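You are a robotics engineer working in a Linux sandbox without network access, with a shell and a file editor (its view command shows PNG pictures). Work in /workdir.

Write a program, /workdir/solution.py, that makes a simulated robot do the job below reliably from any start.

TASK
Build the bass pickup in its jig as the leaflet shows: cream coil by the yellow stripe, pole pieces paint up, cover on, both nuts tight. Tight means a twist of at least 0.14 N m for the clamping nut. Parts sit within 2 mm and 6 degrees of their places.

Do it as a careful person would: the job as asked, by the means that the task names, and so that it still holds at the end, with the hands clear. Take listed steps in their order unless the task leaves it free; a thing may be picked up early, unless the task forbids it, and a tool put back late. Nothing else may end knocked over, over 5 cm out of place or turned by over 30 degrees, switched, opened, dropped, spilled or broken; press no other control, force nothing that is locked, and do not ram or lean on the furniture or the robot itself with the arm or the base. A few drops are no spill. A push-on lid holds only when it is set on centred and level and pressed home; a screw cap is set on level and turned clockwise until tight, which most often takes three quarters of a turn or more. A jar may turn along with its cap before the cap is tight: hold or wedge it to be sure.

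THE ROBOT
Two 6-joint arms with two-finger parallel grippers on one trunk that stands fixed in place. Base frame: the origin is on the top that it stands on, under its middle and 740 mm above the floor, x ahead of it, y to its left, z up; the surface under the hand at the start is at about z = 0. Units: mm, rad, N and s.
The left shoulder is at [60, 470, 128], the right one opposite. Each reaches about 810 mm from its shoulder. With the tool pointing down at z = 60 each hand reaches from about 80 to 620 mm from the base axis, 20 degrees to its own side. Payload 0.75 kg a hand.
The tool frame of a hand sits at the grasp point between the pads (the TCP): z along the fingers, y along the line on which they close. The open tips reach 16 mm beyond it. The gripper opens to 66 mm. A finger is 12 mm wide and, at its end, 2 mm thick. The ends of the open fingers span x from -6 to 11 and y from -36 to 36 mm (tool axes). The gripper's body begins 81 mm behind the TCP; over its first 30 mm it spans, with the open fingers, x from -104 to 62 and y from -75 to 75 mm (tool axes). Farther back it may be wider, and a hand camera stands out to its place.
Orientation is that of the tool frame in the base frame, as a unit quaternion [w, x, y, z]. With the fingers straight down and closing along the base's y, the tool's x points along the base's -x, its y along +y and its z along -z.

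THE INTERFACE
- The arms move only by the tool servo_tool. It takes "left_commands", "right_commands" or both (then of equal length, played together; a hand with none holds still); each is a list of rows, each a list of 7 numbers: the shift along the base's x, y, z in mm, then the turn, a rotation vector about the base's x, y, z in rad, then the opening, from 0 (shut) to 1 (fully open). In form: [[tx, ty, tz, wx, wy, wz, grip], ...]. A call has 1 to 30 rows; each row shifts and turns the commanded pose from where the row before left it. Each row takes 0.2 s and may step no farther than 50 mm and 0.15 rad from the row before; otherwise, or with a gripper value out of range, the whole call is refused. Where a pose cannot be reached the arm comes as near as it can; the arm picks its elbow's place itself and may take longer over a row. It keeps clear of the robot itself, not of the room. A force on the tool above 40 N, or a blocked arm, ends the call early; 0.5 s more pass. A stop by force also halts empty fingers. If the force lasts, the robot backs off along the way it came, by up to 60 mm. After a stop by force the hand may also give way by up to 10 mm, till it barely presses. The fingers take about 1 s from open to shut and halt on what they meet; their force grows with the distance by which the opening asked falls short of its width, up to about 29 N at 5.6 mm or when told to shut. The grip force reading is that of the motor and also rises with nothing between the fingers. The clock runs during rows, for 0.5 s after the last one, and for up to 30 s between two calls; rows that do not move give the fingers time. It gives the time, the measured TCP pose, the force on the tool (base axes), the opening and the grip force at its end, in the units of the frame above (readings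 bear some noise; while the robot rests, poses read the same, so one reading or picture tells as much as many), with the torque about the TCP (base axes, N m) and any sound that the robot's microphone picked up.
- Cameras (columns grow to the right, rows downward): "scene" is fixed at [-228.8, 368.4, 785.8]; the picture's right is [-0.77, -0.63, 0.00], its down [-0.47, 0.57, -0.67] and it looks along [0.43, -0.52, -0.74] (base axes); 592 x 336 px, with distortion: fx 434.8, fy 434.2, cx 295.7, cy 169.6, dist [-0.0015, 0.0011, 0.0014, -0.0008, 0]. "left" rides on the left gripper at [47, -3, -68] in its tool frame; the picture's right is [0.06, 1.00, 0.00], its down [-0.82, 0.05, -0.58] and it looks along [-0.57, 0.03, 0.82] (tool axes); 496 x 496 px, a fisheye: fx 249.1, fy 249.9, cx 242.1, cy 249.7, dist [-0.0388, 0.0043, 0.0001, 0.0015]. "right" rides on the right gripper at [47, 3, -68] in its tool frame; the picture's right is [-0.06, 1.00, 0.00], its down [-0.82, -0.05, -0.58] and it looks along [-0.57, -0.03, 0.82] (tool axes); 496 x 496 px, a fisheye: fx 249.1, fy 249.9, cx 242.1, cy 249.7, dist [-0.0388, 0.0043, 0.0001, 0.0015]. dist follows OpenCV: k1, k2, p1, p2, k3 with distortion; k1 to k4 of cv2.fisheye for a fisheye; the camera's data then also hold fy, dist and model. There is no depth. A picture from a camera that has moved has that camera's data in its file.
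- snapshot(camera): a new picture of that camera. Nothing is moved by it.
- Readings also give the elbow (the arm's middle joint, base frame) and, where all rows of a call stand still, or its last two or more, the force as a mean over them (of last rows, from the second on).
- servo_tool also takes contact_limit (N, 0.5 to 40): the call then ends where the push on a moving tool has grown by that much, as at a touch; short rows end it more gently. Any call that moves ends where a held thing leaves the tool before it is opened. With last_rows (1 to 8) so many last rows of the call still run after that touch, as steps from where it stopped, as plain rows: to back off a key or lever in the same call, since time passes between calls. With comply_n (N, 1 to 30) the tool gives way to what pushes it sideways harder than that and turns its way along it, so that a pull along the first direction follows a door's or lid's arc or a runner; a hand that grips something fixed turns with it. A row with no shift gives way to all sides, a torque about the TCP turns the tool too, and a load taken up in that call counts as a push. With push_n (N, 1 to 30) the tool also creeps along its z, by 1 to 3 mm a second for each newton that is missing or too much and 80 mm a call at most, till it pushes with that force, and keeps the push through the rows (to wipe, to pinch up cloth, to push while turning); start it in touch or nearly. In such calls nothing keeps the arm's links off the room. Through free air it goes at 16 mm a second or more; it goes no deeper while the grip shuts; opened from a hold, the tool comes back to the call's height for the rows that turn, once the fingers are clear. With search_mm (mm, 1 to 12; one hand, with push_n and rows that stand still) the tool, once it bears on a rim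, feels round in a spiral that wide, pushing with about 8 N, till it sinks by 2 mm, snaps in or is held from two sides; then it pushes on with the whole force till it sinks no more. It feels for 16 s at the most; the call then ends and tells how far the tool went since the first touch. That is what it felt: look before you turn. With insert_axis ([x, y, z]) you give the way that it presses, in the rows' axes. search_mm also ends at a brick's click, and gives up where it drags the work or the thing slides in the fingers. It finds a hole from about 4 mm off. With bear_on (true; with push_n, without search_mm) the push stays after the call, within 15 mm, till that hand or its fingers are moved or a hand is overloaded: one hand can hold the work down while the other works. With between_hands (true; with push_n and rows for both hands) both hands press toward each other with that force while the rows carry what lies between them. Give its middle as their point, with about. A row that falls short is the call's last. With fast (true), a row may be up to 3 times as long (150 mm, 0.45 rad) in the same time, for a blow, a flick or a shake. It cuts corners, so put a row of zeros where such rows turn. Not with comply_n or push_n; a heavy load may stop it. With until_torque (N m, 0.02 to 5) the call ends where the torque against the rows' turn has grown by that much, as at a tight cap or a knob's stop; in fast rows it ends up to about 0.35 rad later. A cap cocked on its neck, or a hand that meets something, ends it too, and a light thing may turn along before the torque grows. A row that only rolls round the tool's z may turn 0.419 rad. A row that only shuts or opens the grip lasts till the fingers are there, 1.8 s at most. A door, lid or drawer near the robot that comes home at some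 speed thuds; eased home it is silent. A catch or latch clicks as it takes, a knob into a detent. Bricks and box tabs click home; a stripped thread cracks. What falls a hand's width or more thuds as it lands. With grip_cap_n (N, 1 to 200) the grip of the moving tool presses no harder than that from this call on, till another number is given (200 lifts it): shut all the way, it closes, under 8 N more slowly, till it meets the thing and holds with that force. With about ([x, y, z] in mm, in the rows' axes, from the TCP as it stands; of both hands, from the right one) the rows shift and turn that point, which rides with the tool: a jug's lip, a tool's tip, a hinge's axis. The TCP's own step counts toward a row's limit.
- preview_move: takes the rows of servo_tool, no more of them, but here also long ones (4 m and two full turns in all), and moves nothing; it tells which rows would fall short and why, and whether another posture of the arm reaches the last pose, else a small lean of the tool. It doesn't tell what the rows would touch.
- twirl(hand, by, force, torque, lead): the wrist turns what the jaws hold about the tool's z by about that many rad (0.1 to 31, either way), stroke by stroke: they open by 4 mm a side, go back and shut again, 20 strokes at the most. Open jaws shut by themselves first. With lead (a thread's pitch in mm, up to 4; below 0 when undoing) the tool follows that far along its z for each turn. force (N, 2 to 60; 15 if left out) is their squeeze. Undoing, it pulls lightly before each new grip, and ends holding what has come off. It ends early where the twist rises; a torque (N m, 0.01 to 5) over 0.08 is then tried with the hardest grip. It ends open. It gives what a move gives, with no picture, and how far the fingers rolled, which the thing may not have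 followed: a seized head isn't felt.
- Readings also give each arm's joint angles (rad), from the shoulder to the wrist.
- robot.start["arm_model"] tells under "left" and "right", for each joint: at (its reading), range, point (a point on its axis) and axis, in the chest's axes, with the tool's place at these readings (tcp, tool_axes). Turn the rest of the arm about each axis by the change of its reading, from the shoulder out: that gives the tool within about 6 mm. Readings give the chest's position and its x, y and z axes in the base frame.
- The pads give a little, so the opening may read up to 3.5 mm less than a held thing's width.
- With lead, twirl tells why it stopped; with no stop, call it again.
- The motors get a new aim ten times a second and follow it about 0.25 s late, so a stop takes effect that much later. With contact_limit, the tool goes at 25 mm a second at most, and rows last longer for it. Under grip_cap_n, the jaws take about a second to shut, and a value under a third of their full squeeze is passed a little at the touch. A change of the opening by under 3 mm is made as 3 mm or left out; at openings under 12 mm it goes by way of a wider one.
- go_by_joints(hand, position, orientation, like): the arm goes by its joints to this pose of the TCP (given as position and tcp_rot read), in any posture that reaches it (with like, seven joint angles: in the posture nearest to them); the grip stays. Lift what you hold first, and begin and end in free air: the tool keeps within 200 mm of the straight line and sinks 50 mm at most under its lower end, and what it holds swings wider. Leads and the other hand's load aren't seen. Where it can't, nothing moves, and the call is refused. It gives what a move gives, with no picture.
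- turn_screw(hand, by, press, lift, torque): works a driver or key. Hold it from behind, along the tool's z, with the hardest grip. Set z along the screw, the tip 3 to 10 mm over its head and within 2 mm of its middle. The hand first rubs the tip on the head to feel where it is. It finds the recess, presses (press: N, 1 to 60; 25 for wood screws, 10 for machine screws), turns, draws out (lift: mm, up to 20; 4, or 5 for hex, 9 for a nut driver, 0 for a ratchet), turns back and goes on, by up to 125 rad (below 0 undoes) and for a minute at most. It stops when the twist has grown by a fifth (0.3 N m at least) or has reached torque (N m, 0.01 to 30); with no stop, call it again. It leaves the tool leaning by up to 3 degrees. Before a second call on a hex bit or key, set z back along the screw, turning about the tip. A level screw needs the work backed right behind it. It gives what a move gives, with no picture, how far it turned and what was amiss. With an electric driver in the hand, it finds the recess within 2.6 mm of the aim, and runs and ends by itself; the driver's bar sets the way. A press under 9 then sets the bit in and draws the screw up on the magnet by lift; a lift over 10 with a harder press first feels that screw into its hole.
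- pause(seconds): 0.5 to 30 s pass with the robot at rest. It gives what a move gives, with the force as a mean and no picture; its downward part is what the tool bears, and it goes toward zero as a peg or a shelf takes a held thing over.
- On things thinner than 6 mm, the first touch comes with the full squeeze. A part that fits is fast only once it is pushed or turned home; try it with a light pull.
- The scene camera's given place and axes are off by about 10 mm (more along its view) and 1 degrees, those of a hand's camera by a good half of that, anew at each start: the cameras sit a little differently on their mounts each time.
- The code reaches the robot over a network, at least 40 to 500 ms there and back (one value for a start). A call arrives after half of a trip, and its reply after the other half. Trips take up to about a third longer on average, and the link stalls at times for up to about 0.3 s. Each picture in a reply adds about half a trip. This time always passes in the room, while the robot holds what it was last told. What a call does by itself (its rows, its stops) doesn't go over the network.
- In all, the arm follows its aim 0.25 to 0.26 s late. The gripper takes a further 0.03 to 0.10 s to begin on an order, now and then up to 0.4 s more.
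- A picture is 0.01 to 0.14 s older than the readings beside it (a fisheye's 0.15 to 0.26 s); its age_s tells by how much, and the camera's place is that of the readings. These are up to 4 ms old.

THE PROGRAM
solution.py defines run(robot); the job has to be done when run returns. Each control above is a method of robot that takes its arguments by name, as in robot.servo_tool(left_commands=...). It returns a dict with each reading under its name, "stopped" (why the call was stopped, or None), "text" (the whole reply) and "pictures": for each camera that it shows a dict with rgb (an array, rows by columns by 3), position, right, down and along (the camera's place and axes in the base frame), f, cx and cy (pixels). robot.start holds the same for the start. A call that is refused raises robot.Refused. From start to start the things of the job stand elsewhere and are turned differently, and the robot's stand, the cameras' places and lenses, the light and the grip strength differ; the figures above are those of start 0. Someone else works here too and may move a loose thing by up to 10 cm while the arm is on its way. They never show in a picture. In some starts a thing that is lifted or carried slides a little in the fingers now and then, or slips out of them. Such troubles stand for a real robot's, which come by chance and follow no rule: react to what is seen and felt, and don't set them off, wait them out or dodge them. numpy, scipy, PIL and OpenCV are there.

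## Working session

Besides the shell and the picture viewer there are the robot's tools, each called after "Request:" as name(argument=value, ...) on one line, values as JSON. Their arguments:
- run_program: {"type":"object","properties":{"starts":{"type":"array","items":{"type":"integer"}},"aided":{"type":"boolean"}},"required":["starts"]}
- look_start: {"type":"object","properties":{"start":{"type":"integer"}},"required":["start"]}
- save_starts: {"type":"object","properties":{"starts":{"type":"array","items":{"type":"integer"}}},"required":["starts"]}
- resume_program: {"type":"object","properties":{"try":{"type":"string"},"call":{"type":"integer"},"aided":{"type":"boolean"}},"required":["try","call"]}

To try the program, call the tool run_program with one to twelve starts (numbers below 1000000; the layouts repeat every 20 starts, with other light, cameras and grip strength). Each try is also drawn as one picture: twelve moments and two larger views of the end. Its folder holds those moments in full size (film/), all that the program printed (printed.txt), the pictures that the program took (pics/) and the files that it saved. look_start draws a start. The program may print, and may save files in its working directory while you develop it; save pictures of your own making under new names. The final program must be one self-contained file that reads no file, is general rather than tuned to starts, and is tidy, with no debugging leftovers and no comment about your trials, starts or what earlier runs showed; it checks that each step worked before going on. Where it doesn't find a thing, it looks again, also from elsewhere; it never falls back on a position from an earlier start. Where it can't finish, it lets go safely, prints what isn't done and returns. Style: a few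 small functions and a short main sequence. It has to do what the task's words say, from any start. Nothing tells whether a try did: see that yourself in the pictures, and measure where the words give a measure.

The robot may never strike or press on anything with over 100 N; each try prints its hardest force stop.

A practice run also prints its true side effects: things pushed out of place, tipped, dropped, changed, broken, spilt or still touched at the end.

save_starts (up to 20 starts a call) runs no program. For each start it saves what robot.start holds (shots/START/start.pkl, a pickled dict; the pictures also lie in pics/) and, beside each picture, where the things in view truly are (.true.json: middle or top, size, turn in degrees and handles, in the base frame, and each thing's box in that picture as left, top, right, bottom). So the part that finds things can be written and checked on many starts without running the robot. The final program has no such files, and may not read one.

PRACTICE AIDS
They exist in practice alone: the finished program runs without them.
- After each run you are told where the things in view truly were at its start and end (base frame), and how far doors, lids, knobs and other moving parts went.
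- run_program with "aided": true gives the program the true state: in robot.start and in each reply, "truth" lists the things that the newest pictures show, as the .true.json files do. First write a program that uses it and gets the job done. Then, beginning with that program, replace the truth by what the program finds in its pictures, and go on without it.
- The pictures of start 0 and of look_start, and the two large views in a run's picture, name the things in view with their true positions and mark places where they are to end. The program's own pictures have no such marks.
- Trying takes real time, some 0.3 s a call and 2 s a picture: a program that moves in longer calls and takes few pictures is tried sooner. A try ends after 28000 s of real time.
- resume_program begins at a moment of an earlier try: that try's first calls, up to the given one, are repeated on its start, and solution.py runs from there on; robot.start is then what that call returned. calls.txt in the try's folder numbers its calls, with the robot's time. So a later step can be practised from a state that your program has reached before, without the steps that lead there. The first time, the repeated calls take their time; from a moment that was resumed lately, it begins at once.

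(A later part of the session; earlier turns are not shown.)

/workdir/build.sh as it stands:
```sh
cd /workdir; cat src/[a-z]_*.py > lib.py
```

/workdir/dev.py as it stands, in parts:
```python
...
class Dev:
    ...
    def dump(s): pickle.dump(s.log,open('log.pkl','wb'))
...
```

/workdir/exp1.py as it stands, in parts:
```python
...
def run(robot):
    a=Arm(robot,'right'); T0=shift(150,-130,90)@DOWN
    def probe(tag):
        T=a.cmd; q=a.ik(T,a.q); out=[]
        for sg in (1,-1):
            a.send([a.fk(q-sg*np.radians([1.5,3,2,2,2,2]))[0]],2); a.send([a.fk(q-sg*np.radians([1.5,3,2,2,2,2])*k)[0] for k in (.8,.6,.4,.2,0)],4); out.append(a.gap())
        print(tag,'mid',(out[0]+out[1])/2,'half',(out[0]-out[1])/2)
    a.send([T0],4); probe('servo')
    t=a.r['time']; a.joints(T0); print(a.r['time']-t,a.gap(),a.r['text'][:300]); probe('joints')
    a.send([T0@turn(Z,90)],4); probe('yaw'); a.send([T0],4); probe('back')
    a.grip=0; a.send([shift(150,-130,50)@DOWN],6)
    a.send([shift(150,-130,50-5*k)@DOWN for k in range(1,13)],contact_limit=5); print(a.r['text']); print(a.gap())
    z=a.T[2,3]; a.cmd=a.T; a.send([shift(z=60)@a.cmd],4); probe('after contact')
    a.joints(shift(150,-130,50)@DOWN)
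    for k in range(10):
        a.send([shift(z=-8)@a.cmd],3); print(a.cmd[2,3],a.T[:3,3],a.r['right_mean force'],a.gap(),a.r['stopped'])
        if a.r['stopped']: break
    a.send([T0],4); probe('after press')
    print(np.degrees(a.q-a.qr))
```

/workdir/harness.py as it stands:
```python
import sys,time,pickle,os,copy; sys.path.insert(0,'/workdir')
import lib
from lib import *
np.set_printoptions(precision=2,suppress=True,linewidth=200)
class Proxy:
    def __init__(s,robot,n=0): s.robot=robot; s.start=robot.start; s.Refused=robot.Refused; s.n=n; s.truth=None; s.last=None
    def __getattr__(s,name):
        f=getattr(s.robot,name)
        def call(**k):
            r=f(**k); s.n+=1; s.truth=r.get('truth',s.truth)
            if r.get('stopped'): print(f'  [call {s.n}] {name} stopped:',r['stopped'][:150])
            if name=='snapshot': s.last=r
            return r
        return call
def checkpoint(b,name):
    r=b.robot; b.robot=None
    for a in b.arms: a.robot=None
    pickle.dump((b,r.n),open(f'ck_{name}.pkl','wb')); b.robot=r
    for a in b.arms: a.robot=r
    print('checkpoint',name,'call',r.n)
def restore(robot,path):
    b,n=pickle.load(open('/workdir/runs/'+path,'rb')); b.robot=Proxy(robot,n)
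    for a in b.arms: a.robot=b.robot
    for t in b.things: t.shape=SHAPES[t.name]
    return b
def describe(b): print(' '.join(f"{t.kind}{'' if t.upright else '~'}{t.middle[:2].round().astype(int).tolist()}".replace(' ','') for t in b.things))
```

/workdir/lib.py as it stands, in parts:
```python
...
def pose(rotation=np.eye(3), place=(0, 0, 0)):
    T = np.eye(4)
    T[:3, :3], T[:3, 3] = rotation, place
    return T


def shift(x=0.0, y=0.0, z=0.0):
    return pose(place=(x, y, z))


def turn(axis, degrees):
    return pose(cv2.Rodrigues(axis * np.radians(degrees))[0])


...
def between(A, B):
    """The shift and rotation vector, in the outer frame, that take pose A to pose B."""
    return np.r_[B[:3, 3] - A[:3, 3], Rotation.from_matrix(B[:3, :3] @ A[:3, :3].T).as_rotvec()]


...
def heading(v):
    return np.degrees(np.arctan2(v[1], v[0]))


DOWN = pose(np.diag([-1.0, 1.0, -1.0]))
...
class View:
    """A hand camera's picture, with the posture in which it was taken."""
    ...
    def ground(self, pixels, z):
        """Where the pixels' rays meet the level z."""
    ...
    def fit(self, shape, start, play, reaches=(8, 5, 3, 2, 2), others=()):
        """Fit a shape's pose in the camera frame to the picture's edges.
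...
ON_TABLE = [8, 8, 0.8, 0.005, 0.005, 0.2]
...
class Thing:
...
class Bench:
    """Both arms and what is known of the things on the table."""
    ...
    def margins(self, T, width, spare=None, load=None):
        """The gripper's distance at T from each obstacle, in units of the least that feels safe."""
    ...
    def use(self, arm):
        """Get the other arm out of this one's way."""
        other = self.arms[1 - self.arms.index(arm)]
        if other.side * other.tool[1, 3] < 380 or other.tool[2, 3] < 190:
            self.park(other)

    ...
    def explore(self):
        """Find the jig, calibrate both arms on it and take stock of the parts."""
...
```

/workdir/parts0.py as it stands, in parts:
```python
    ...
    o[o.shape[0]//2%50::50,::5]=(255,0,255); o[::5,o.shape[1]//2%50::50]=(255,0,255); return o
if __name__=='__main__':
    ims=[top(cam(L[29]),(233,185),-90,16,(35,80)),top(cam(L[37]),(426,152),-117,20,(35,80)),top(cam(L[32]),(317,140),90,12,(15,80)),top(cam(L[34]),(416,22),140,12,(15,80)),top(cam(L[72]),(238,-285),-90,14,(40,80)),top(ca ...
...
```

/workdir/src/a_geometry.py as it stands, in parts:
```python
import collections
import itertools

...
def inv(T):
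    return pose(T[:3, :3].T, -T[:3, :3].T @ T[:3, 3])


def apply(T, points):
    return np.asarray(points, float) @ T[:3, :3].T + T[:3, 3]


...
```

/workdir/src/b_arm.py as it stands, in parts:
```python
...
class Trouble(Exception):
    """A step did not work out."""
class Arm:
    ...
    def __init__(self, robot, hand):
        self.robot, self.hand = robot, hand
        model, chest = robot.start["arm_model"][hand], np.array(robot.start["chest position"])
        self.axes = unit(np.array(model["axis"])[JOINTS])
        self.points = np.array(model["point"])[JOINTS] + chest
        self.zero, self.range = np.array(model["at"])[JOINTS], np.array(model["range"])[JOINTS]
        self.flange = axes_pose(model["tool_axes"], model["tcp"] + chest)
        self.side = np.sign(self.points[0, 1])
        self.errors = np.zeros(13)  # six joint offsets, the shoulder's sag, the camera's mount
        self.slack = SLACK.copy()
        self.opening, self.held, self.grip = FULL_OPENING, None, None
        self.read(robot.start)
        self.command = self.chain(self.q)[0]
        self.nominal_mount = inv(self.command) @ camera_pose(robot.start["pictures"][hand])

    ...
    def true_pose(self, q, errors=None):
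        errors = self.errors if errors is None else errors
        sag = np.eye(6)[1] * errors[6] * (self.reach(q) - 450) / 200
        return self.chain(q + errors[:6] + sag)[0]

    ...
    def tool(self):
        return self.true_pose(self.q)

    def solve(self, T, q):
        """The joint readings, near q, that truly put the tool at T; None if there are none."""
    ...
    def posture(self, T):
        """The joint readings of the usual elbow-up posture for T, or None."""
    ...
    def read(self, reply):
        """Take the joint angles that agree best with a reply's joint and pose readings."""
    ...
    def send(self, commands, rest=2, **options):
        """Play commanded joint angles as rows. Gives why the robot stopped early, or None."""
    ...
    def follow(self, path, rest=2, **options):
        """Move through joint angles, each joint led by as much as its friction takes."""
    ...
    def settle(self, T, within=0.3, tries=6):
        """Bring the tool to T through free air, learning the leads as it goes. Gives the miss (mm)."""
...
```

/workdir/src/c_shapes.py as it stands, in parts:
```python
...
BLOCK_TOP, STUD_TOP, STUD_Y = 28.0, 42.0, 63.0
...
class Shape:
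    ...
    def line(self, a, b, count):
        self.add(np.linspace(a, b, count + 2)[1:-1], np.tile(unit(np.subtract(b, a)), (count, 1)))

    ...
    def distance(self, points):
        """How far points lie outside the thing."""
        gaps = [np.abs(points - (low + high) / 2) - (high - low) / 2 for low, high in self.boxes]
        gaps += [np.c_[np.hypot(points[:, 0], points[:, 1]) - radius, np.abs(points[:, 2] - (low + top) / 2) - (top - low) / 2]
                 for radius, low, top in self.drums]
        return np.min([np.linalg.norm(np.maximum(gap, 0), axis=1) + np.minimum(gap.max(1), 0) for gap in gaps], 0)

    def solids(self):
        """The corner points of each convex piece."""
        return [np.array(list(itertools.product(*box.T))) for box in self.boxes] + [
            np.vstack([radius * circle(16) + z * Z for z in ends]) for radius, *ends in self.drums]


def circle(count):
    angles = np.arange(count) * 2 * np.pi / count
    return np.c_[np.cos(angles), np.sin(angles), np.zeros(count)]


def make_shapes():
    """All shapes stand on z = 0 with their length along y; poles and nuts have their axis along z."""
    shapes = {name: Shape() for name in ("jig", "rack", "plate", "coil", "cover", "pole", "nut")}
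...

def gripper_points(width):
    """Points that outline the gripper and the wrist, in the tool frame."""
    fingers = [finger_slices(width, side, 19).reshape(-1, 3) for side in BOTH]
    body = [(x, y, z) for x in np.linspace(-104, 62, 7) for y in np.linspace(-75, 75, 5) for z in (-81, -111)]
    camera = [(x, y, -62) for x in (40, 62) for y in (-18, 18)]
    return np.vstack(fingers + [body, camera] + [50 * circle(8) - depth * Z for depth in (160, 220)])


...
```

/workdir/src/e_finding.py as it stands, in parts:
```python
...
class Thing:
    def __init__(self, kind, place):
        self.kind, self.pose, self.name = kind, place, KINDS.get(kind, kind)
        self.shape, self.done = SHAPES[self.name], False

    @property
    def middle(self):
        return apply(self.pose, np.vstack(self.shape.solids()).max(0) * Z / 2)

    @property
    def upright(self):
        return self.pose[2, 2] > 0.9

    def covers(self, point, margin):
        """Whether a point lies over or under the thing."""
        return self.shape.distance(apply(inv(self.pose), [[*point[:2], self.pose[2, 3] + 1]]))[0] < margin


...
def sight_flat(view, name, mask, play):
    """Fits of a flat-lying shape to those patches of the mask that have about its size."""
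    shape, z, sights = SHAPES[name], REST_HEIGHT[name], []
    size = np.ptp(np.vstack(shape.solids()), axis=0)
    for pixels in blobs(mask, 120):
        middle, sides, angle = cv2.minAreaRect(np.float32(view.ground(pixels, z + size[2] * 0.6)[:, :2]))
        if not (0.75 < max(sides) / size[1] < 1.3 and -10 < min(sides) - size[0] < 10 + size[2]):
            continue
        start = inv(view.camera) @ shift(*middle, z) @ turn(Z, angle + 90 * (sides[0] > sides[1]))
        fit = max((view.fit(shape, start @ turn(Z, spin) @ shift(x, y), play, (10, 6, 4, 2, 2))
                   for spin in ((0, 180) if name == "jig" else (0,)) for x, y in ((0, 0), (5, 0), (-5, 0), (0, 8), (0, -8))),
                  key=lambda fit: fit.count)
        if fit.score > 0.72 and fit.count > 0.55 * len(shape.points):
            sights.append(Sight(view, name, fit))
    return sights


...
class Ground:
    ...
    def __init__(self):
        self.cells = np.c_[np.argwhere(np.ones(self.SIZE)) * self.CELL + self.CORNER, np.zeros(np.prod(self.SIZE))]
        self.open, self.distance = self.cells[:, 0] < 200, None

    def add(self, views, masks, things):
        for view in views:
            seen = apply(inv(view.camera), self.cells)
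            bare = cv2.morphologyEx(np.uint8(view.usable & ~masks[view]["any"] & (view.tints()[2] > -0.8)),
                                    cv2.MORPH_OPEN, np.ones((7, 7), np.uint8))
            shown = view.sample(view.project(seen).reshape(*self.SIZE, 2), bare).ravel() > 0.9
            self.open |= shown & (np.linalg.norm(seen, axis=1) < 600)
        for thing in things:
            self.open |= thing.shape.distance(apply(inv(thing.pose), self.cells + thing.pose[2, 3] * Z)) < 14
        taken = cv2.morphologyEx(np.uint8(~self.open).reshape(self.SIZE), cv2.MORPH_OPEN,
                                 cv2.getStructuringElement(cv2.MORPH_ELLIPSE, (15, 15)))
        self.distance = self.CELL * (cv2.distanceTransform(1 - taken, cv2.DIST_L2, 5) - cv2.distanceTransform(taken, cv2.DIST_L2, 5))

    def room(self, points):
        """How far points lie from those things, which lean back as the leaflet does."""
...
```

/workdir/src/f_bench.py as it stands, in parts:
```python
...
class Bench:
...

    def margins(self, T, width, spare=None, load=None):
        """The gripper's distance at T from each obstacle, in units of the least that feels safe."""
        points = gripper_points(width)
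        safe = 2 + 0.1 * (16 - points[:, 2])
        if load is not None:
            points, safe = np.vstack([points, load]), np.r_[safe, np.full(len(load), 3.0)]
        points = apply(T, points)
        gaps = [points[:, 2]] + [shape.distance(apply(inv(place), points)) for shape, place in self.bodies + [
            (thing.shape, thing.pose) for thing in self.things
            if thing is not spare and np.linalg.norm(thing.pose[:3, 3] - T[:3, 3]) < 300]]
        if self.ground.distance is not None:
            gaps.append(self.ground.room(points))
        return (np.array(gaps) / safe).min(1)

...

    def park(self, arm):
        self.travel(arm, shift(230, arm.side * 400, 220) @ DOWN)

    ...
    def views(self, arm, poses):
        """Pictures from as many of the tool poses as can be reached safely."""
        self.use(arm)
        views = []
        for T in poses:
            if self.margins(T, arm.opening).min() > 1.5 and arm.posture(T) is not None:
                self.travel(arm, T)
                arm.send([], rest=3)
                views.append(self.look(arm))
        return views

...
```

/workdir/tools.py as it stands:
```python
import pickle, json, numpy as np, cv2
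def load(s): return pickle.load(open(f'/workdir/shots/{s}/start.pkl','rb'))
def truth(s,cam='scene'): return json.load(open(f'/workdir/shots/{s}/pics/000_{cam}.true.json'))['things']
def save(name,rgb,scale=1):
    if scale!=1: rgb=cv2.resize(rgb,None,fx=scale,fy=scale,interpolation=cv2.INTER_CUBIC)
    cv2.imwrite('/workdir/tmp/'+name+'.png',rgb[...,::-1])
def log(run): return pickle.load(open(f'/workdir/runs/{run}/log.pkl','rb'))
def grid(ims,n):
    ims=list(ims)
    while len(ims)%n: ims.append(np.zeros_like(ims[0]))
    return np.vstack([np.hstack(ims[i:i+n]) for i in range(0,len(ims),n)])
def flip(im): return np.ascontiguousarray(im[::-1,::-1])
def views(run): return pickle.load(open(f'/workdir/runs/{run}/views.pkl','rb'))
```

```bash
cd /workdir && ls runs/014_start0 runs/014_start0/pics | head -80; cat runs/014_start0/printed.txt | tail -30; cat runs/014_start0/calls.txt | tail -30
```

```text
runs/014_start0:
calls.txt
film
film.png
pics
printed.txt
solution.py

runs/014_start0/pics:
000_left.json
000_left.png
000_right.json
000_right.png
000_scene.json
000_scene.png
010_left.json
010_left.png
014_left.json
014_left.png
018_left.json
018_left.png
022_left.json
022_left.png
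026_left.json
026_left.png
031_left.json
031_left.png
035_left.json
035_left.png
038_left.json
038_left.png
043_left.json
043_left.png
048_left.json
048_left.png
054_right.json
054_right.png
058_right.json
058_right.png
062_right.json
062_right.png
066_right.json
066_right.png
069_right.json
069_right.png
075_right.json
075_right.png
078_right.json
078_right.png
083_right.json
083_right.png
089_right.json
089_right.png
095_right.json
095_right.png
Traceback (most recent call last):
  File "solution.py", line 4, in run
    t=time.time(); b=Bench(Proxy(robot)); b.explore(); describe(b); checkpoint(b,'explored'); print(time.time()-t)
                                          ~~~~~~~~~^^
  File "/workdir/lib.py", line 837, in explore
    views += [view for arm in self.arms[::-1] for view in self.survey(arm, FAR_SURVEY)]
                                                          ~~~~~~~~~~~^^^^^^^^^^^^^^^^^
  File "/workdir/lib.py", line 798, in survey
    return self.views(arm, [shift(x, arm.side * y, z) @ turn(Z, arm.side * angle + twist) @ DOWN for x, y, z, angle in stations])
           ~~~~~~~~~~^^^^^^^^^^^^^^^^^^^^^^^^^^^^^^^^^^^^^^^^^^^^^^^^^^^^^^^^^^^^^^^^^^^^^^^^^^^^^^^^^^^^^^^^^^^^^^^^^^^^^^^^^^^^
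  File "/workdir/lib.py", line 788, in views
    self.use(arm)
    ~~~~~~~~^^^^^
  File "/workdir/lib.py", line 784, in use
    self.park(other)
    ~~~~~~~~~^^^^^^^
  File "/workdir/lib.py", line 778, in park
    self.travel(arm, shift(230, arm.side * 400, 220) @ DOWN)
    ~~~~~~~~~~~^^^^^^^^^^^^^^^^^^^^^^^^^^^^^^^^^^^^^^^^^^^^^
  File "/workdir/lib.py", line 772, in travel
    raise Trouble("no clear way leads to a pose")
lib.Trouble: no clear way leads to a pose
47 80.8 s servo_tool
48 82.0 s servo_tool
49 82.2 s snapshot
50 88.4 s servo_tool
51 89.6 s servo_tool
52 89.8 s snapshot
53 92.1 s servo_tool
54 93.3 s servo_tool
55 93.5 s snapshot
56 96.6 s servo_tool
57 97.8 s servo_tool
58 99.0 s servo_tool
59 99.2 s snapshot
60 103.0 s servo_tool
61 104.2 s servo_tool
62 104.3 s snapshot
63 107.1 s servo_tool
64 108.3 s servo_tool
65 109.6 s servo_tool
66 109.7 s snapshot
67 116.5 s servo_tool
68 117.6 s servo_tool
69 118.8 s servo_tool
70 120.1 s servo_tool
71 120.2 s snapshot
72 121.6 s servo_tool
73 124.4 s servo_tool
74 125.7 s servo_tool
75 126.9 s servo_tool
76 127.0 s snapshot
```

View /workdir/start0/pics/000_scene.png

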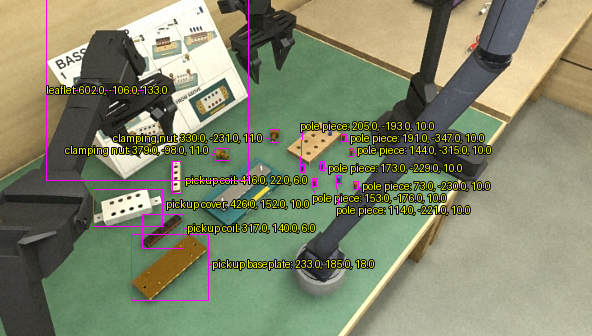

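View /workdir/runs/014_start0/film.png

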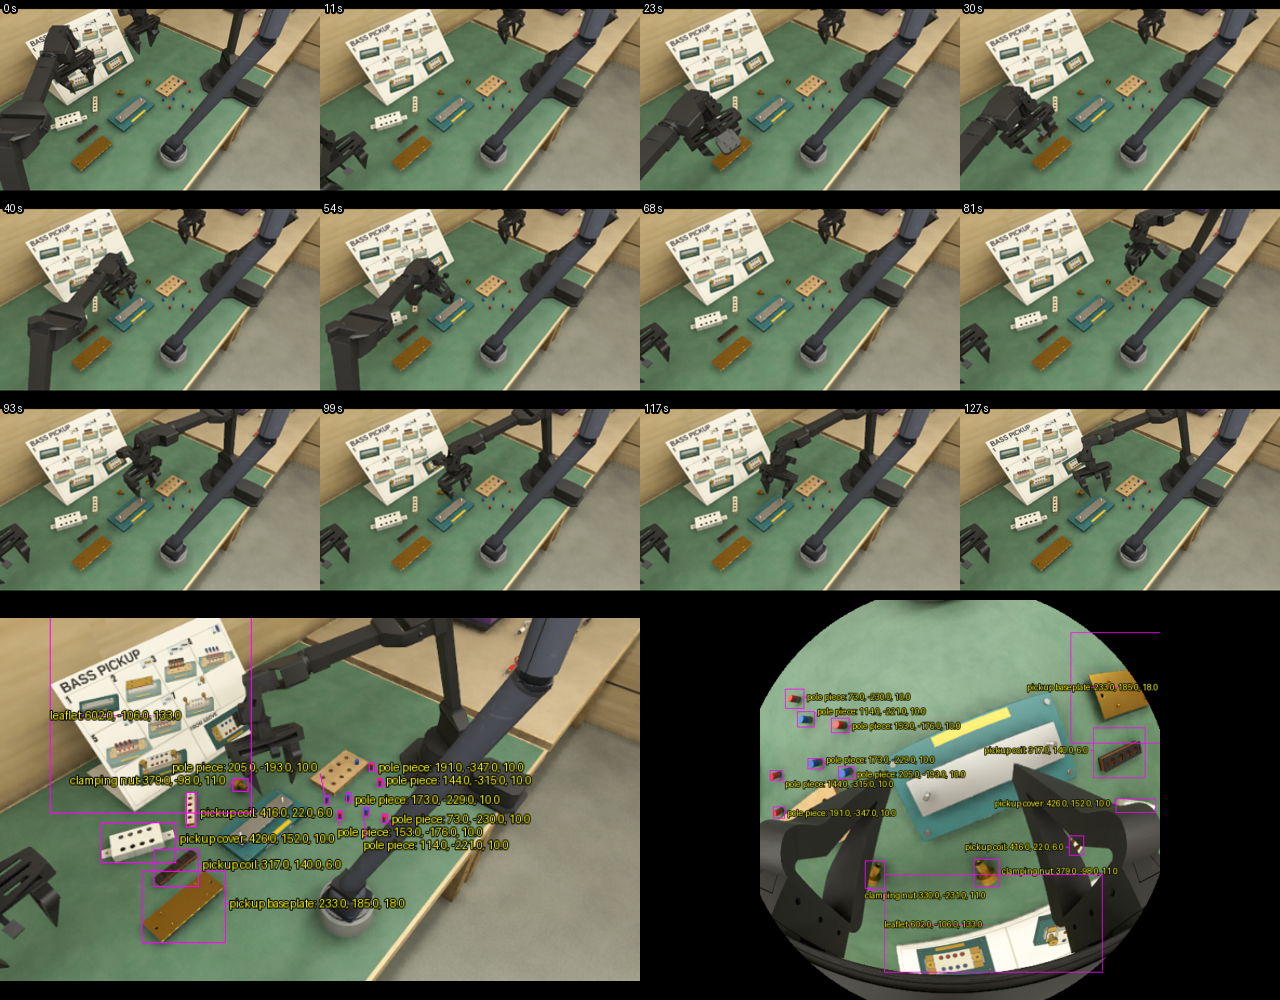

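```bash
cd /workdir && cat > solution.py <<'E'
import sys; sys.path.insert(0,'/workdir')
from harness import *
def run(robot):
    t=time.time(); b=Bench(Proxy(robot))
    try: b.explore(); describe(b)
    except Trouble as e: print(e)
    checkpoint(b,'explored'); print(time.time()-t)
E
```

```text
(no output)
```

Request:
run_program(starts=[0], aided=true)

```text
start 0: the program ran to its end; ended at 126 s after 75 calls; force stops 0; side effects: none; picture: runs/015_start0/film.png
truly, at the start (base frame, mm): pickup baseplate middle [233.0, 185.0, 18.0], turned -90.0 degrees; pickup coil middle [416.0, 22.0, 6.0], turned 140.0 degrees; pole piece middle [73.0, -230.0, 10.0], turned -43.0 degrees; pole piece middle [144.0, -315.0, 10.0], turned 14.0 degrees; pole piece middle [153.0, -176.0, 10.0], turned 116.0 degrees; pole piece middle [191.0, -347.0, 10.0], turned -127.0 degrees; pickup coil middle [317.0, 140.0, 6.0], turned 90.0 degrees; pole piece middle [173.0, -229.0, 10.0], turned 5.0 degrees; pole piece middle [222.0, -330.0, 14.0], turned -90.0 degrees; pole piece middle [205.0, -193.0, 10.0], turned 113.0 degrees; pole piece middle [114.0, -221.0, 10.0], turned 143.0 degrees; pickup cover middle [426.0, 152.0, 10.0], turned -117.0 degrees; clamping nut middle [379.0, -98.0, 11.0], turned -174.0 degrees; clamping nut middle [330.0, -231.0, 11.0], turned 122.0 degrees; leaflet middle [602.0, -106.0, 133.0], turned -90.0 degrees
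truly, at the end (base frame, mm): pickup baseplate middle [233.0, 185.0, 18.0], turned -90.0 degrees; pickup coil middle [416.0, 22.0, 6.0], turned 140.0 degrees; pole piece middle [73.0, -230.0, 10.0], turned -43.0 degrees; pole piece middle [144.0, -315.0, 10.0], turned 14.0 degrees; pole piece middle [153.0, -176.0, 10.0], turned 116.0 degrees; pole piece middle [191.0, -347.0, 10.0], turned -127.0 degrees; pickup coil middle [317.0, 140.0, 6.0], turned 90.0 degrees; pole piece middle [173.0, -229.0, 10.0], turned 5.0 degrees; pole piece middle [222.0, -330.0, 14.0], turned -90.0 degrees; pole piece middle [205.0, -193.0, 10.0], turned 113.0 degrees; pole piece middle [114.0, -221.0, 10.0], turned 143.0 degrees; pickup cover middle [426.0, 152.0, 10.0], turned -117.0 degrees; clamping nut middle [379.0, -98.0, 11.0], turned -174.0 degrees; clamping nut middle [330.0, -231.0, 11.0], turned 122.0 degrees; leaflet middle [602.0, -106.0, 133.0], turned -90.0 degrees
no clear way leads to a pose
checkpoint explored call 75
50.579373359680176
```

```bash
cd /workdir && cat > t.py <<'E'
from harness import *
from tools import save
class R: start=None; Refused=Exception
b=restore(R,'015_start0/ck_explored.pkl')
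for a in b.arms: print(a.tool[:3,3],np.degrees(a.errors[:7]),a.errors[7:10],np.degrees(a.errors[10:]))
print(b.jig.pose[:3,3],heading(b.jig.pose[:3,0]))
a=b.arms[0]
print(b.margins(a.tool,66)); T=shift(230,400,220)@DOWN; print(b.margins(T,66),a.posture(T))
d=b.ground.distance
im=np.dstack([np.clip(128+d,0,255),b.ground.open.reshape(d.shape)*200,(d>0)*200]).astype(np.uint8)
save('g',im[::-1,::-1].copy(),3)
E
OMP_NUM_THREADS=1 python t.py
```

```text
[227.09 393.62 221.67] [-0.93 -0.11  0.1   2.89 -0.28  1.66  0.03] [-0.55 -3.19 10.06] [ 0.44 -0.87  0.07]
[250.9  -82.7  120.15] [ 0.6  -0.55  0.74 -0.47 -1.38  1.02  0.19] [ 4.2   2.54 -7.15] [-0.73 -0.85 -0.39]
[262.79 -51.96   0.  ] 0.007489718837971392
[17.14 20.18 17.3   9.95 32.21  6.14]
[17.19 19.99 17.16 10.18 31.97  5.92] [ 0.41 -0.58  2.12 -0.05  1.61  0.36]
```

View /workdir/tmp/g.png

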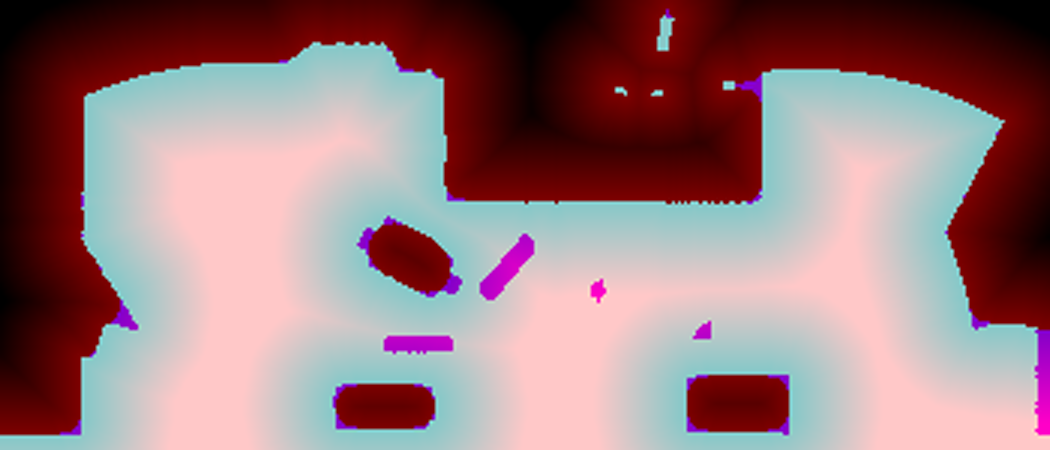

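```bash
cd /workdir && python - <<'E'
import re
p='src/e_finding.py'; s=open(p).read()
s=s.replace("""                                 cv2.getStructuringElement(cv2.MORPH_ELLIPSE, (15, 15)))
""","""                                 cv2.getStructuringElement(cv2.MORPH_ELLIPSE, (15, 15)))
        labels = cv2.connectedComponents(taken)[1]
        taken &= np.isin(labels, labels[-1])
""")
s=s.replace('''    @property
    def middle(self):
        return apply(self.pose, np.vstack(self.shape.solids()).max(0) * Z / 2)
''','''    @property
    def middle(self):
        return apply(self.pose, self.shape.size * Z / 2)

    @property
    def top(self):
        return apply(self.pose, self.shape.corners)[:, 2].max()
''')
s=s.replace('''    size = np.ptp(np.vstack(shape.solids()), axis=0)
''','''    size = shape.size
''')
open(p,'w').write(s)
p='src/c_shapes.py'; s=open(p).read()
s=s.replace('''            np.vstack([radius * circle(16) + z * Z for z in ends]) for radius, *ends in self.drums]
''','''            np.vstack([radius * circle(16) + z * Z for z in ends]) for radius, *ends in self.drums]

    @functools.cached_property
    def corners(self):
        return np.vstack(self.solids())

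    @functools.cached_property
    def size(self):
        return np.ptp(self.corners, axis=0)
''')
s=s.replace("def gripper_points(width):","@functools.cache\ndef gripper_points(width):")
open(p,'w').write(s)
p='src/a_geometry.py'; s=open(p).read()
s=s.replace("import itertools","import functools\nimport itertools")
open(p,'w').write(s)
p='src/f_bench.py'; s=open(p).read()
a=s.index("    def margins("); b=s.index("    def park(")
s=s[:a]+'''    def margins(self, T, width, things=()):
        """The gripper's distance at T from the table and each obstacle, in units of the least that feels safe."""
        points = gripper_points(width)
        safe, points = 2 + 0.1 * (16 - points[:, 2]), apply(T, points)
        near = [(thing.shape, thing.pose) for thing in things if np.linalg.norm(thing.pose[:3, 3] - T[:3, 3]) < 300]
        gaps = [points[:, 2], self.ground.room(points)] + [shape.distance(apply(inv(place), points))
                                                           for shape, place in self.bodies + near]
        return (np.array(gaps) / safe).min(1)

    def lowest(self, arm, T):
        """The height of the lowest point of the gripper and its load."""
        load = [] if arm.held is None else [apply(arm.grip, arm.held.shape.corners)]
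        return apply(T, np.vstack([gripper_points(arm.opening)] + load))[:, 2].min()

    def above(self, arm, T, extra=0):
        """T, raised till the gripper and its load pass over everything on the table."""
        floor = max([STUD_TOP] + [thing.top for thing in self.things if thing is not arm.held]) + 14 + extra
        return shift(z=max(floor - self.lowest(arm, T), 0)) @ T

    def routes(self, arm, goal):
        """Ways to the goal posture as lists of postures: up, across and down, the low and direct ones first."""
        for extra in (0, 25, 60):
            over = [arm.solve(self.above(arm, arm.true_pose(q), extra), q) for q in (arm.q, goal)]
            if any(q is None for q in over):
                continue
            yield [*over, goal]
            for x, y in ((220, 220), (260, 300)):
                hub = [arm.solve(pose(T[:3, :3], (x, arm.side * y, T[2, 3])), q) for q in over for T in [arm.true_pose(q)]]
                if all(q is not None for q in hub):
                    yield [over[0], *hub, over[1], goal]

    def travel(self, arm, T):
        """Take the tool, and what it holds, to T by a way that keeps clear of everything."""
        goal, best = arm.posture(T), (0.3, None)
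        for route in self.routes(arm, goal) if goal is not None else ():
            legs = [arm.line(a, b) for a, b in zip([arm.q] + route, route)]
            if any(leg is None for leg in legs):
                continue
            across = [arm.true_pose(q) for leg in legs[1:-1] for q in leg][:-1]
            room = min([min(self.margins(P, arm.opening)[1:].min(), 4 - (self.above(arm, P) - P)[2, 3] / 2) for P in across], default=4)
            best = max(best, (room, legs), key=lambda option: option[0])
            if room > 2:
                break
        if best[1] is None:
            raise Trouble("no clear way leads to a pose")
        for leg in best[1]:
            if np.abs(leg[-1] - arm.q).max() > 0.012 and arm.follow(leg, rest=1):
                raise Trouble("the arm met something on its way")

'''+s[b:]
s=s.replace("self.margins(T, arm.opening).min() > 1.5","self.margins(T, arm.opening, self.things).min() > 1.5")
open(p,'w').write(s)
p='src/e_finding.py'; s=open(p).read()
s=s.replace("self.open, self.distance = self.cells[:, 0] < 200, None","self.open, self.distance = self.cells[:, 0] < 200, np.full(self.SIZE, 999.0)")
open(p,'w').write(s)
E
sh build.sh; cat > solution.py <<'E'
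import sys; sys.path.insert(0,'/workdir')
from harness import *
def run(robot):
    t=time.time(); b=Bench(Proxy(robot))
    try: b.explore(); describe(b)
    except Trouble as e: print(e)
    checkpoint(b,'explored'); print(time.time()-t)
E
```

```text
(no output)
```

Request:
run_program(starts=[0], aided=true)

```text
start 0: the program ran to its end; ended at 138 s after 80 calls; force stops 0; side effects: none; picture: runs/016_start0/film.png
truly, at the start (base frame, mm): pickup baseplate middle [233.0, 185.0, 18.0], turned -90.0 degrees; pickup coil middle [416.0, 22.0, 6.0], turned 140.0 degrees; pole piece middle [73.0, -230.0, 10.0], turned -43.0 degrees; pole piece middle [144.0, -315.0, 10.0], turned 14.0 degrees; pole piece middle [153.0, -176.0, 10.0], turned 116.0 degrees; pole piece middle [191.0, -347.0, 10.0], turned -127.0 degrees; pickup coil middle [317.0, 140.0, 6.0], turned 90.0 degrees; pole piece middle [173.0, -229.0, 10.0], turned 5.0 degrees; pole piece middle [222.0, -330.0, 14.0], turned -90.0 degrees; pole piece middle [205.0, -193.0, 10.0], turned 113.0 degrees; pole piece middle [114.0, -221.0, 10.0], turned 143.0 degrees; pickup cover middle [426.0, 152.0, 10.0], turned -117.0 degrees; clamping nut middle [379.0, -98.0, 11.0], turned -174.0 degrees; clamping nut middle [330.0, -231.0, 11.0], turned 122.0 degrees; leaflet middle [602.0, -106.0, 133.0], turned -90.0 degrees
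truly, at the end (base frame, mm): pickup baseplate middle [233.0, 185.0, 18.0], turned -90.0 degrees; pickup coil middle [416.0, 22.0, 6.0], turned 140.0 degrees; pole piece middle [73.0, -230.0, 10.0], turned -43.0 degrees; pole piece middle [144.0, -315.0, 10.0], turned 14.0 degrees; pole piece middle [153.0, -176.0, 10.0], turned 116.0 degrees; pole piece middle [191.0, -347.0, 10.0], turned -127.0 degrees; pickup coil middle [317.0, 140.0, 6.0], turned 90.0 degrees; pole piece middle [173.0, -229.0, 10.0], turned 5.0 degrees; pole piece middle [222.0, -330.0, 14.0], turned -90.0 degrees; pole piece middle [205.0, -193.0, 10.0], turned 113.0 degrees; pole piece middle [114.0, -221.0, 10.0], turned 143.0 degrees; pickup cover middle [426.0, 152.0, 10.0], turned -117.0 degrees; clamping nut middle [379.0, -98.0, 11.0], turned -174.0 degrees; clamping nut middle [330.0, -231.0, 11.0], turned 122.0 degrees
jig[264,-51] cream[416,22] rack[240,-284] cover[426,152] plate[233,184] black[318,141] red[155,-176] red[194,-347] red[147,-316] red[75,-230] blue[206,-193] blue[174,-229] blue[116,-221] blue[225,-330] nut~[382,-98] nut~[331,-228]
checkpoint explored call 80
70.714350938797
```

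```bash
cd /workdir && cat > src/g_plans.py <<'E'


# ------------------------------------------------------------- choosing grips

ROUND = ("pole", "nut")
GRIP_WIDTH = {"plate": 57, "cover": 57, "coil": 18, "pole": 9, "nut": 22}
GRIP_OPENING = {"plate": 66, "cover": 66, "coil": 34, "pole": 22, "nut": 38}
TIP_HEIGHT = {"plate": -4, "cover": 7, "coil": 3}
# For each angle between the tool and a round thing's axis: the height of the grip and how far the tips go past it.
ROUND_GRIPS = {"pole": {0: (17, 3.5), 10: (17, 3), 20: (17, 2.5), 30: (17, 2), 40: (10, 0.3), 90: (11, 3), 135: (11, 0.3)},
               "nut": {0: (25, 3), 15: (25, 2), 45: (25, 4), 90: (25, 6), 135: (22, 4)}}

Move = collections.namedtuple("Move", "cost arm grip source target")


def grips(name, angles):
    """Tool poses in a thing's frame at these angles to its axis, each with a cost for leaning."""
    if name not in ROUND:
        return [((lean / 10) ** 2, shift(z=TIP_HEIGHT[name] + abs(lean) / 12) @ turn(X, lean) @ turn(Z, 90) @ DOWN @ shift(-3, 0, -16))
                for lean in (0, 15, -15, 30, -30)]
    return [((angle / 10) ** 2 * (angle < 35), shift(z=height) @ turn(Y, -angle) @ turn(Z, flip) @ DOWN
             @ shift(-3 * (name == "pole" or angle > 0), 0, depth - 16))
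            for angle, (height, depth) in ROUND_GRIPS[name].items() if angles[0] <= angle <= angles[1] for flip in (0, 180)[:1 + (angle > 0)]]


def spun(thing, place, angles):
    """A thing's pose turned about the vertical through its middle."""
    middle = apply(place, thing.shape.size * Z / 2)
    return [shift(*middle) @ turn(Z, angle) @ shift(*-middle) @ place for angle in angles]


def alike(thing, place):
    """The poses that can't be told from this one."""
    if thing.name not in ROUND:
        return spun(thing, place, (0, 180))
    return spun(thing, place, range(0, 360, 15)) if abs(place[2, 2]) > 0.9 else [place]


def easiest(bench, arm, thing, places, grip):
    """Of these places of a thing, the one at which the grip is least awkward, with its cost."""
    others, best = [other for other in bench.things if other is not thing], (np.inf, None)
    reaches = [np.linalg.norm(apply(place @ grip, -200 * Z)[:2] - arm.points[0, :2]) for place in places]
    for place, reach in zip(places, reaches):
        far = (max(reach - 490, 0) / 20) ** 2 + (max(230 - reach, 0) / 20) ** 2
        if reach > 600 or far > best[0]:
            continue
        margins = bench.margins(place @ grip, GRIP_OPENING[thing.name], others)
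        cost = far + np.sum(np.maximum(3 - margins[1:], 0) ** 2) + (1 + (place @ grip)[0, 0]) / 10
        q = arm.posture(place @ grip) if margins[0] > 0 and margins[1:].min() > 0.4 and cost < best[0] else None
        if q is not None:
            cost += np.sum(np.square([max(0.6 - q[4], 0) * 6, max(abs(q[5]) - 2.5, 0) * 3, q[5] / 4]))
            best = min(best, (cost, place), key=lambda option: option[0])
    return best


def best_move(bench, thing, sources, targets, angles, arms):
    """The least awkward way to take a thing at one of the sources and put it at one of the targets."""
    best = Move(np.inf, *[None] * 4)
    for cost, grip in sorted(grips(thing.name, angles), key=lambda option: option[0]):
        for arm in arms if cost < best.cost else ():
            taking, source = easiest(bench, arm, thing, sources, grip)
            if cost + taking < best.cost:
                putting, target = easiest(bench, arm, thing, targets, grip)
                best = min(best, Move(cost + taking + putting, arm, grip, source, target), key=lambda move: move.cost)
    return best
E
sh build.sh
cat >> harness.py <<'E'
LOG=[]
def keep(b,arm,tag):
    r=b.robot.snapshot(camera=arm.hand); pic=r['pictures'][arm.hand]
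    LOG.append(dict(tag=tag,hand=arm.hand,q=arm.q.copy(),width=arm.width,pic=pic,truth=r.get('truth'),errors=arm.errors.copy(),
        grip=arm.grip,held=None if arm.held is None else b.things.index(arm.held),things=[(t.kind,t.pose.copy(),t.done) for t in b.things]))
    pickle.dump(LOG,open('log.pkl','wb')); return View(arm,pic)
def relive(b,e):
    a=b.arms[e['hand']=='right']; a.q=e['q']; a.width=e['width']; a.errors=e['errors']; a.grip=e['grip']; b.things=[]
    for k,T,d in e['things']: b.things.append(Thing(k,T)); b.things[-1].done=d
    b.jig=b.things[0]; a.held=None if e['held'] is None else b.things[e['held']]
    return a,View(a,e['pic'])
def six(T):
    d=between(np.eye(4),T); return np.r_[d[:3],np.degrees(d[3:])]
E
cat > t.py <<'E'
from harness import *
class R: start=None; Refused=Exception
b=restore(R,'016_start0/ck_explored.pkl')
J=b.jig.pose
for t in b.things[1:]:
    if t.name=='rack' or not t.upright: continue
    P={'plate':J@shift(z=28),'coil':J@shift(16.5,0,30),'cover':J@shift(z=30),'pole':J@shift(16.5,28.5,30)}[t.name]
    b2=copy.copy(b); t0=time.time()
    m=best_move(b,t,alike(t,t.pose),alike(t,P),(0,30),b.arms)
    print(t.kind,round(m.cost,2),m.arm and (m.arm.hand,np.degrees(np.arccos(-m.grip[2,2])).round(),heading(-(m.source@m.grip)[:3,0]).round(),heading(-(m.target@m.grip)[:3,0]).round()),round(time.time()-t0,1))
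E
OMP_NUM_THREADS=1 python t.py
```

```text
cream 6.85 ('left', np.float64(15.0), np.float64(-40.0), np.float64(-90.0)) 0.0
cover 3.69 ('left', np.float64(15.0), np.float64(-117.0), np.float64(-90.0)) 0.0
plate 3.54 ('left', np.float64(15.0), np.float64(-90.0), np.float64(-90.0)) 0.0
black 4.41 ('left', np.float64(15.0), np.float64(-90.0), np.float64(90.0)) 0.0
red 0.38 ('right', np.float64(0.0), np.float64(45.0), np.float64(0.0)) 0.1
red 1.59 ('right', np.float64(10.0), np.float64(15.0), np.float64(-45.0)) 0.2
red 1.69 ('right', np.float64(10.0), np.float64(60.0), np.float64(-45.0)) 0.2
red 0.4 ('right', np.float64(0.0), np.float64(45.0), np.float64(0.0)) 0.1
blue 0.37 ('right', np.float64(0.0), np.float64(30.0), np.float64(0.0)) 0.1
blue 0.37 ('right', np.float64(0.0), np.float64(30.0), np.float64(0.0)) 0.1
blue 0.39 ('right', np.float64(0.0), np.float64(45.0), np.float64(0.0)) 0.1
blue 0.78 ('right', np.float64(0.0), np.float64(30.0), np.float64(0.0)) 0.1
```

```bash
cd /workdir && sed -i 's/arm\.grip/arm.load/g; s/self\.held, self\.grip/self.held, self.load/; s/a\.grip/a.load/' src/*.py harness.py && sh build.sh && cat > exp3.py <<'E'
from harness import *
def refit(b,view,thing,play,reaches=(8,5,3,2,2),start=None):
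    C=inv(view.camera); arm=view.arm
    if arm.held is not None: arm.held.pose=view.tool@arm.load
    others=[(o.shape,C@o.pose) for o in b.things if o is not thing and np.linalg.norm(o.middle-thing.middle)<130]
    f=view.fit(thing.shape,C@(thing.pose if start is None else start),play,reaches,others)
    return f._replace(pose=view.camera@f.pose)
def jaws(arm,w):
    arm.opening=w; arm.send([],rest=1); arm.send([],rest=2)
def rep(arm,tag,T=None):
    r=arm.reply; h=arm.hand
    print(tag,'miss',None if T is None else six(inv(pose(place=T[:3,3]))@arm.tool@inv(pose(T[:3,:3]))),'F',r.get(h+'_mean force',r[h+'_ft_force']),'w',arm.width,r[h+'_finger_force'])
def pick(b,t,m):
    arm=m.arm; b.use(arm); t.pose=m.source; arm.opening=GRIP_OPENING[t.name]
    b.travel(arm,b.above(arm,t.pose@m.grip))
    for h in (None,1):
        if h: arm.settle(shift(z=t.top+4-b.lowest(arm,t.pose@m.grip))@t.pose@m.grip,within=1)
        else: arm.send([],rest=2)
        v=keep(b,arm,f'{t.kind} hover'); f=refit(b,v,t,ON_TABLE if t.name not in ROUND else [8,8,.5,.005,.005,.001]); print(t.kind,'track',f.score.round(2),f.count,six(inv(t.pose)@f.pose)); t.pose=f.pose
    T=t.pose@m.grip; arm.settle(T,within=.6,tries=3); rep(arm,'at grip',T)
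    arm.load=inv(arm.tool)@t.pose; jaws(arm,0); arm.held=t; rep(arm,'shut',T)
    v=keep(b,arm,f'{t.kind} gripped')
    arm.follow(arm.line(arm.q,arm.solve(b.above(arm,arm.tool),arm.q)),rest=3); rep(arm,'lifted')
    v=keep(b,arm,f'{t.kind} lifted'); f=refit(b,v,t,[3,3,2,.05,.05,.05]); print('in hand',f.score.round(2),f.count,six(inv(t.pose)@f.pose)); arm.load=inv(v.tool)@f.pose
def aim(b,arm,P,heights,support=None):
    t=arm.held; rel=inv((support or b.jig).pose)@P
    b.travel(arm,b.above(arm,P@inv(arm.load))); arm.send([],rest=2)
    for h in heights+[None]:
        v=keep(b,arm,f'{t.kind} aim'); f=refit(b,v,t,[3,3,1,.05,.05,.05] if t.name not in ROUND else [3,3,.3,.05,.05,.001],(5,3,2,2)); print(' in hand',f.score.round(2),f.count,six(inv(t.pose)@f.pose)); arm.load=inv(v.tool)@f.pose
        f=refit(b,v,b.jig,[5,5,3,.01,.01,.05]); print(' jig',f.score.round(2),f.count,six(inv(b.jig.pose)@f.pose))
        D=f.pose@inv(b.jig.pose)
        if support:
            f=refit(b,v,support,[1,1,.1,.002,.002,.02],(4,3,2,2),D@support.pose); print(' support',f.score.round(2),f.count,six(inv(D@support.pose)@f.pose))
        P=f.pose@rel; print(' off',six(inv(P)@v.tool@arm.load))
        if h is not None: print(' settle',arm.settle(shift(z=h)@P@inv(arm.load),within=.25).round(2))
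    return P,D
def lower(arm,T,heights):
    for h in heights:
        G=shift(z=h)@T; arm.follow([arm.solve(G,arm.q)],rest=3); rep(arm,f' h={h}',G)
def leave(b,arm,w):
    t=arm.held; t.pose=arm.tool@arm.load; jaws(arm,w); arm.held=None; rep(arm,'opened')
    arm.follow(arm.line(arm.q,arm.solve(b.above(arm,arm.tool),arm.q)),rest=3); keep(b,arm,f'{t.kind} left')
E
cat > solution.py <<'E'
import sys; sys.path.insert(0,'/workdir')
from exp3 import *
def run(robot):
    b=restore(robot,'016_start0/ck_explored.pkl')
    for a in b.arms: a.load=None
    t=[t for t in b.things if t.kind=='plate'][0]; P=b.jig.pose@shift(z=28)
    m=best_move(b,t,alike(t,t.pose),alike(t,P),(0,30),b.arms); arm=m.arm
    pick(b,t,m); P,D=aim(b,arm,m.target,[17]); checkpoint(b,'plate_aimed')
    lower(arm,P@inv(arm.load),[14,11,8,4,1,-1,-3]); leave(b,arm,66); t.pose=m.target; t.done=True; checkpoint(b,'plate')
E
```

```text
(no output)
```

Request:
resume_program(try="016_start0", call=80, aided=true)

```text
start 0: the program crashed; ended at 166 s after 20 calls; force stops 0; side effects: pu plate is still touched; picture: runs/017_start0/film.png
truly, at the start (base frame, mm): pickup baseplate middle [233.0, 185.0, 18.0], turned -90.0 degrees; pickup coil middle [416.0, 22.0, 6.0], turned 140.0 degrees; pole piece middle [73.0, -230.0, 10.0], turned -43.0 degrees; pole piece middle [144.0, -315.0, 10.0], turned 14.0 degrees; pole piece middle [153.0, -176.0, 10.0], turned 116.0 degrees; pole piece middle [191.0, -347.0, 10.0], turned -127.0 degrees; pickup coil middle [317.0, 140.0, 6.0], turned 90.0 degrees; pole piece middle [173.0, -229.0, 10.0], turned 5.0 degrees; pole piece middle [222.0, -330.0, 14.0], turned -90.0 degrees; pole piece middle [205.0, -193.0, 10.0], turned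 113.0 degrees; pole piece middle [114.0, -221.0, 10.0], turned 143.0 degrees; pickup cover middle [426.0, 152.0, 10.0], turned -117.0 degrees; clamping nut middle [379.0, -98.0, 11.0], turned -174.0 degrees; clamping nut middle [330.0, -231.0, 11.0], turned 122.0 degrees; leaflet middle [602.0, -106.0, 133.0], turned -90.0 degrees
truly, at the end (base frame, mm): pickup baseplate middle [262.0, -50.0, 61.0], turned -90.0 degrees; pickup coil middle [416.0, 22.0, 6.0], turned 140.0 degrees; pole piece middle [73.0, -230.0, 10.0], turned -43.0 degrees; pole piece middle [144.0, -315.0, 10.0], turned 14.0 degrees; pole piece middle [153.0, -176.0, 10.0], turned 116.0 degrees; pole piece middle [191.0, -347.0, 10.0], turned -127.0 degrees; pickup coil middle [317.0, 140.0, 6.0], turned 90.0 degrees; pole piece middle [173.0, -229.0, 10.0], turned 5.0 degrees; pole piece middle [222.0, -330.0, 14.0], turned -90.0 degrees; pole piece middle [205.0, -193.0, 10.0], turned 113.0 degrees; pole piece middle [114.0, -221.0, 10.0], turned 143.0 degrees; pickup cover middle [426.0, 152.0, 10.0], turned -117.0 degrees; clamping nut middle [379.0, -98.0, 11.0], turned -174.0 degrees; clamping nut middle [330.0, -231.0, 11.0], turned 122.0 degrees; leaflet middle [602.0, -106.0, 133.0], turned -90.0 degrees
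plate track 0.86 138 [-0.31  1.17 -0.18  0.13  0.01 -0.06]
plate track 0.83 124 [-0.1   0.17  0.15 -0.08 -0.01 -0.01]
at grip miss [-0.75  1.15 -0.66  0.44  0.18 -0.21] F [0.28, 0.6, -5.45] w 66.0 0.0
shut miss [ 0.16 -0.05  0.16  0.2   0.02  0.09] F [1.98, -1.78, -0.07] w 56.2 28.5
lifted miss None F [-0.16, 0.27, -8.32] w 56.2 28.2
in hand 0.73 99 [ 0.59 -0.45 -0.35 -0.14 -0.27 -0.22]
 in hand 0.79 108 [ 0.1  -0.16  0.11 -0.1   0.36 -0.04]
Traceback (most recent call last):
  File "solution.py", line 8, in run
    pick(b,t,m); P,D=aim(b,arm,m.target,[17]); checkpoint(b,'plate_aimed')
                     ~~~^^^^^^^^^^^^^^^^^^^^^
  File "/workdir/exp3.py", line 30, in aim
    f=refit(b,v,b.jig,[5,5,3,.01,.01,.05]); print(' jig',f.score.round(2),f.count,six(inv(b.jig.pose)@f.pose))
                                                         ^^^^^^^^^^^^^
AttributeError: 'float' object has no attribute 'round'
```

```bash
cd /workdir && cat > show.py <<'E'
import sys
from harness import *
from tools import save,grid,flip
from off import overlay
class R: start=None; Refused=Exception
def bench(path='016_start0/ck_explored.pkl'):
    b=restore(R,path)
    for a in b.arms: a.load=None
    return b
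def logof(run): return pickle.load(open(f'/workdir/runs/{run}/log.pkl','rb'))
if __name__=='__main__':
    L=logof(sys.argv[1]); idx=[int(i) for i in sys.argv[2].split(',')]; ims=[]
    for i in idx:
        im=flip(L[i]['pic']['rgb']); cv2.putText(im,f"{i} {L[i]['tag']}",(4,16),0,.55,(255,255,0),1,cv2.LINE_AA); ims.append(im)
    save('s',grid(ims,min(3,len(ims))))
E
python show.py 017_start0 1,3,4
```

```text
(no output)
```

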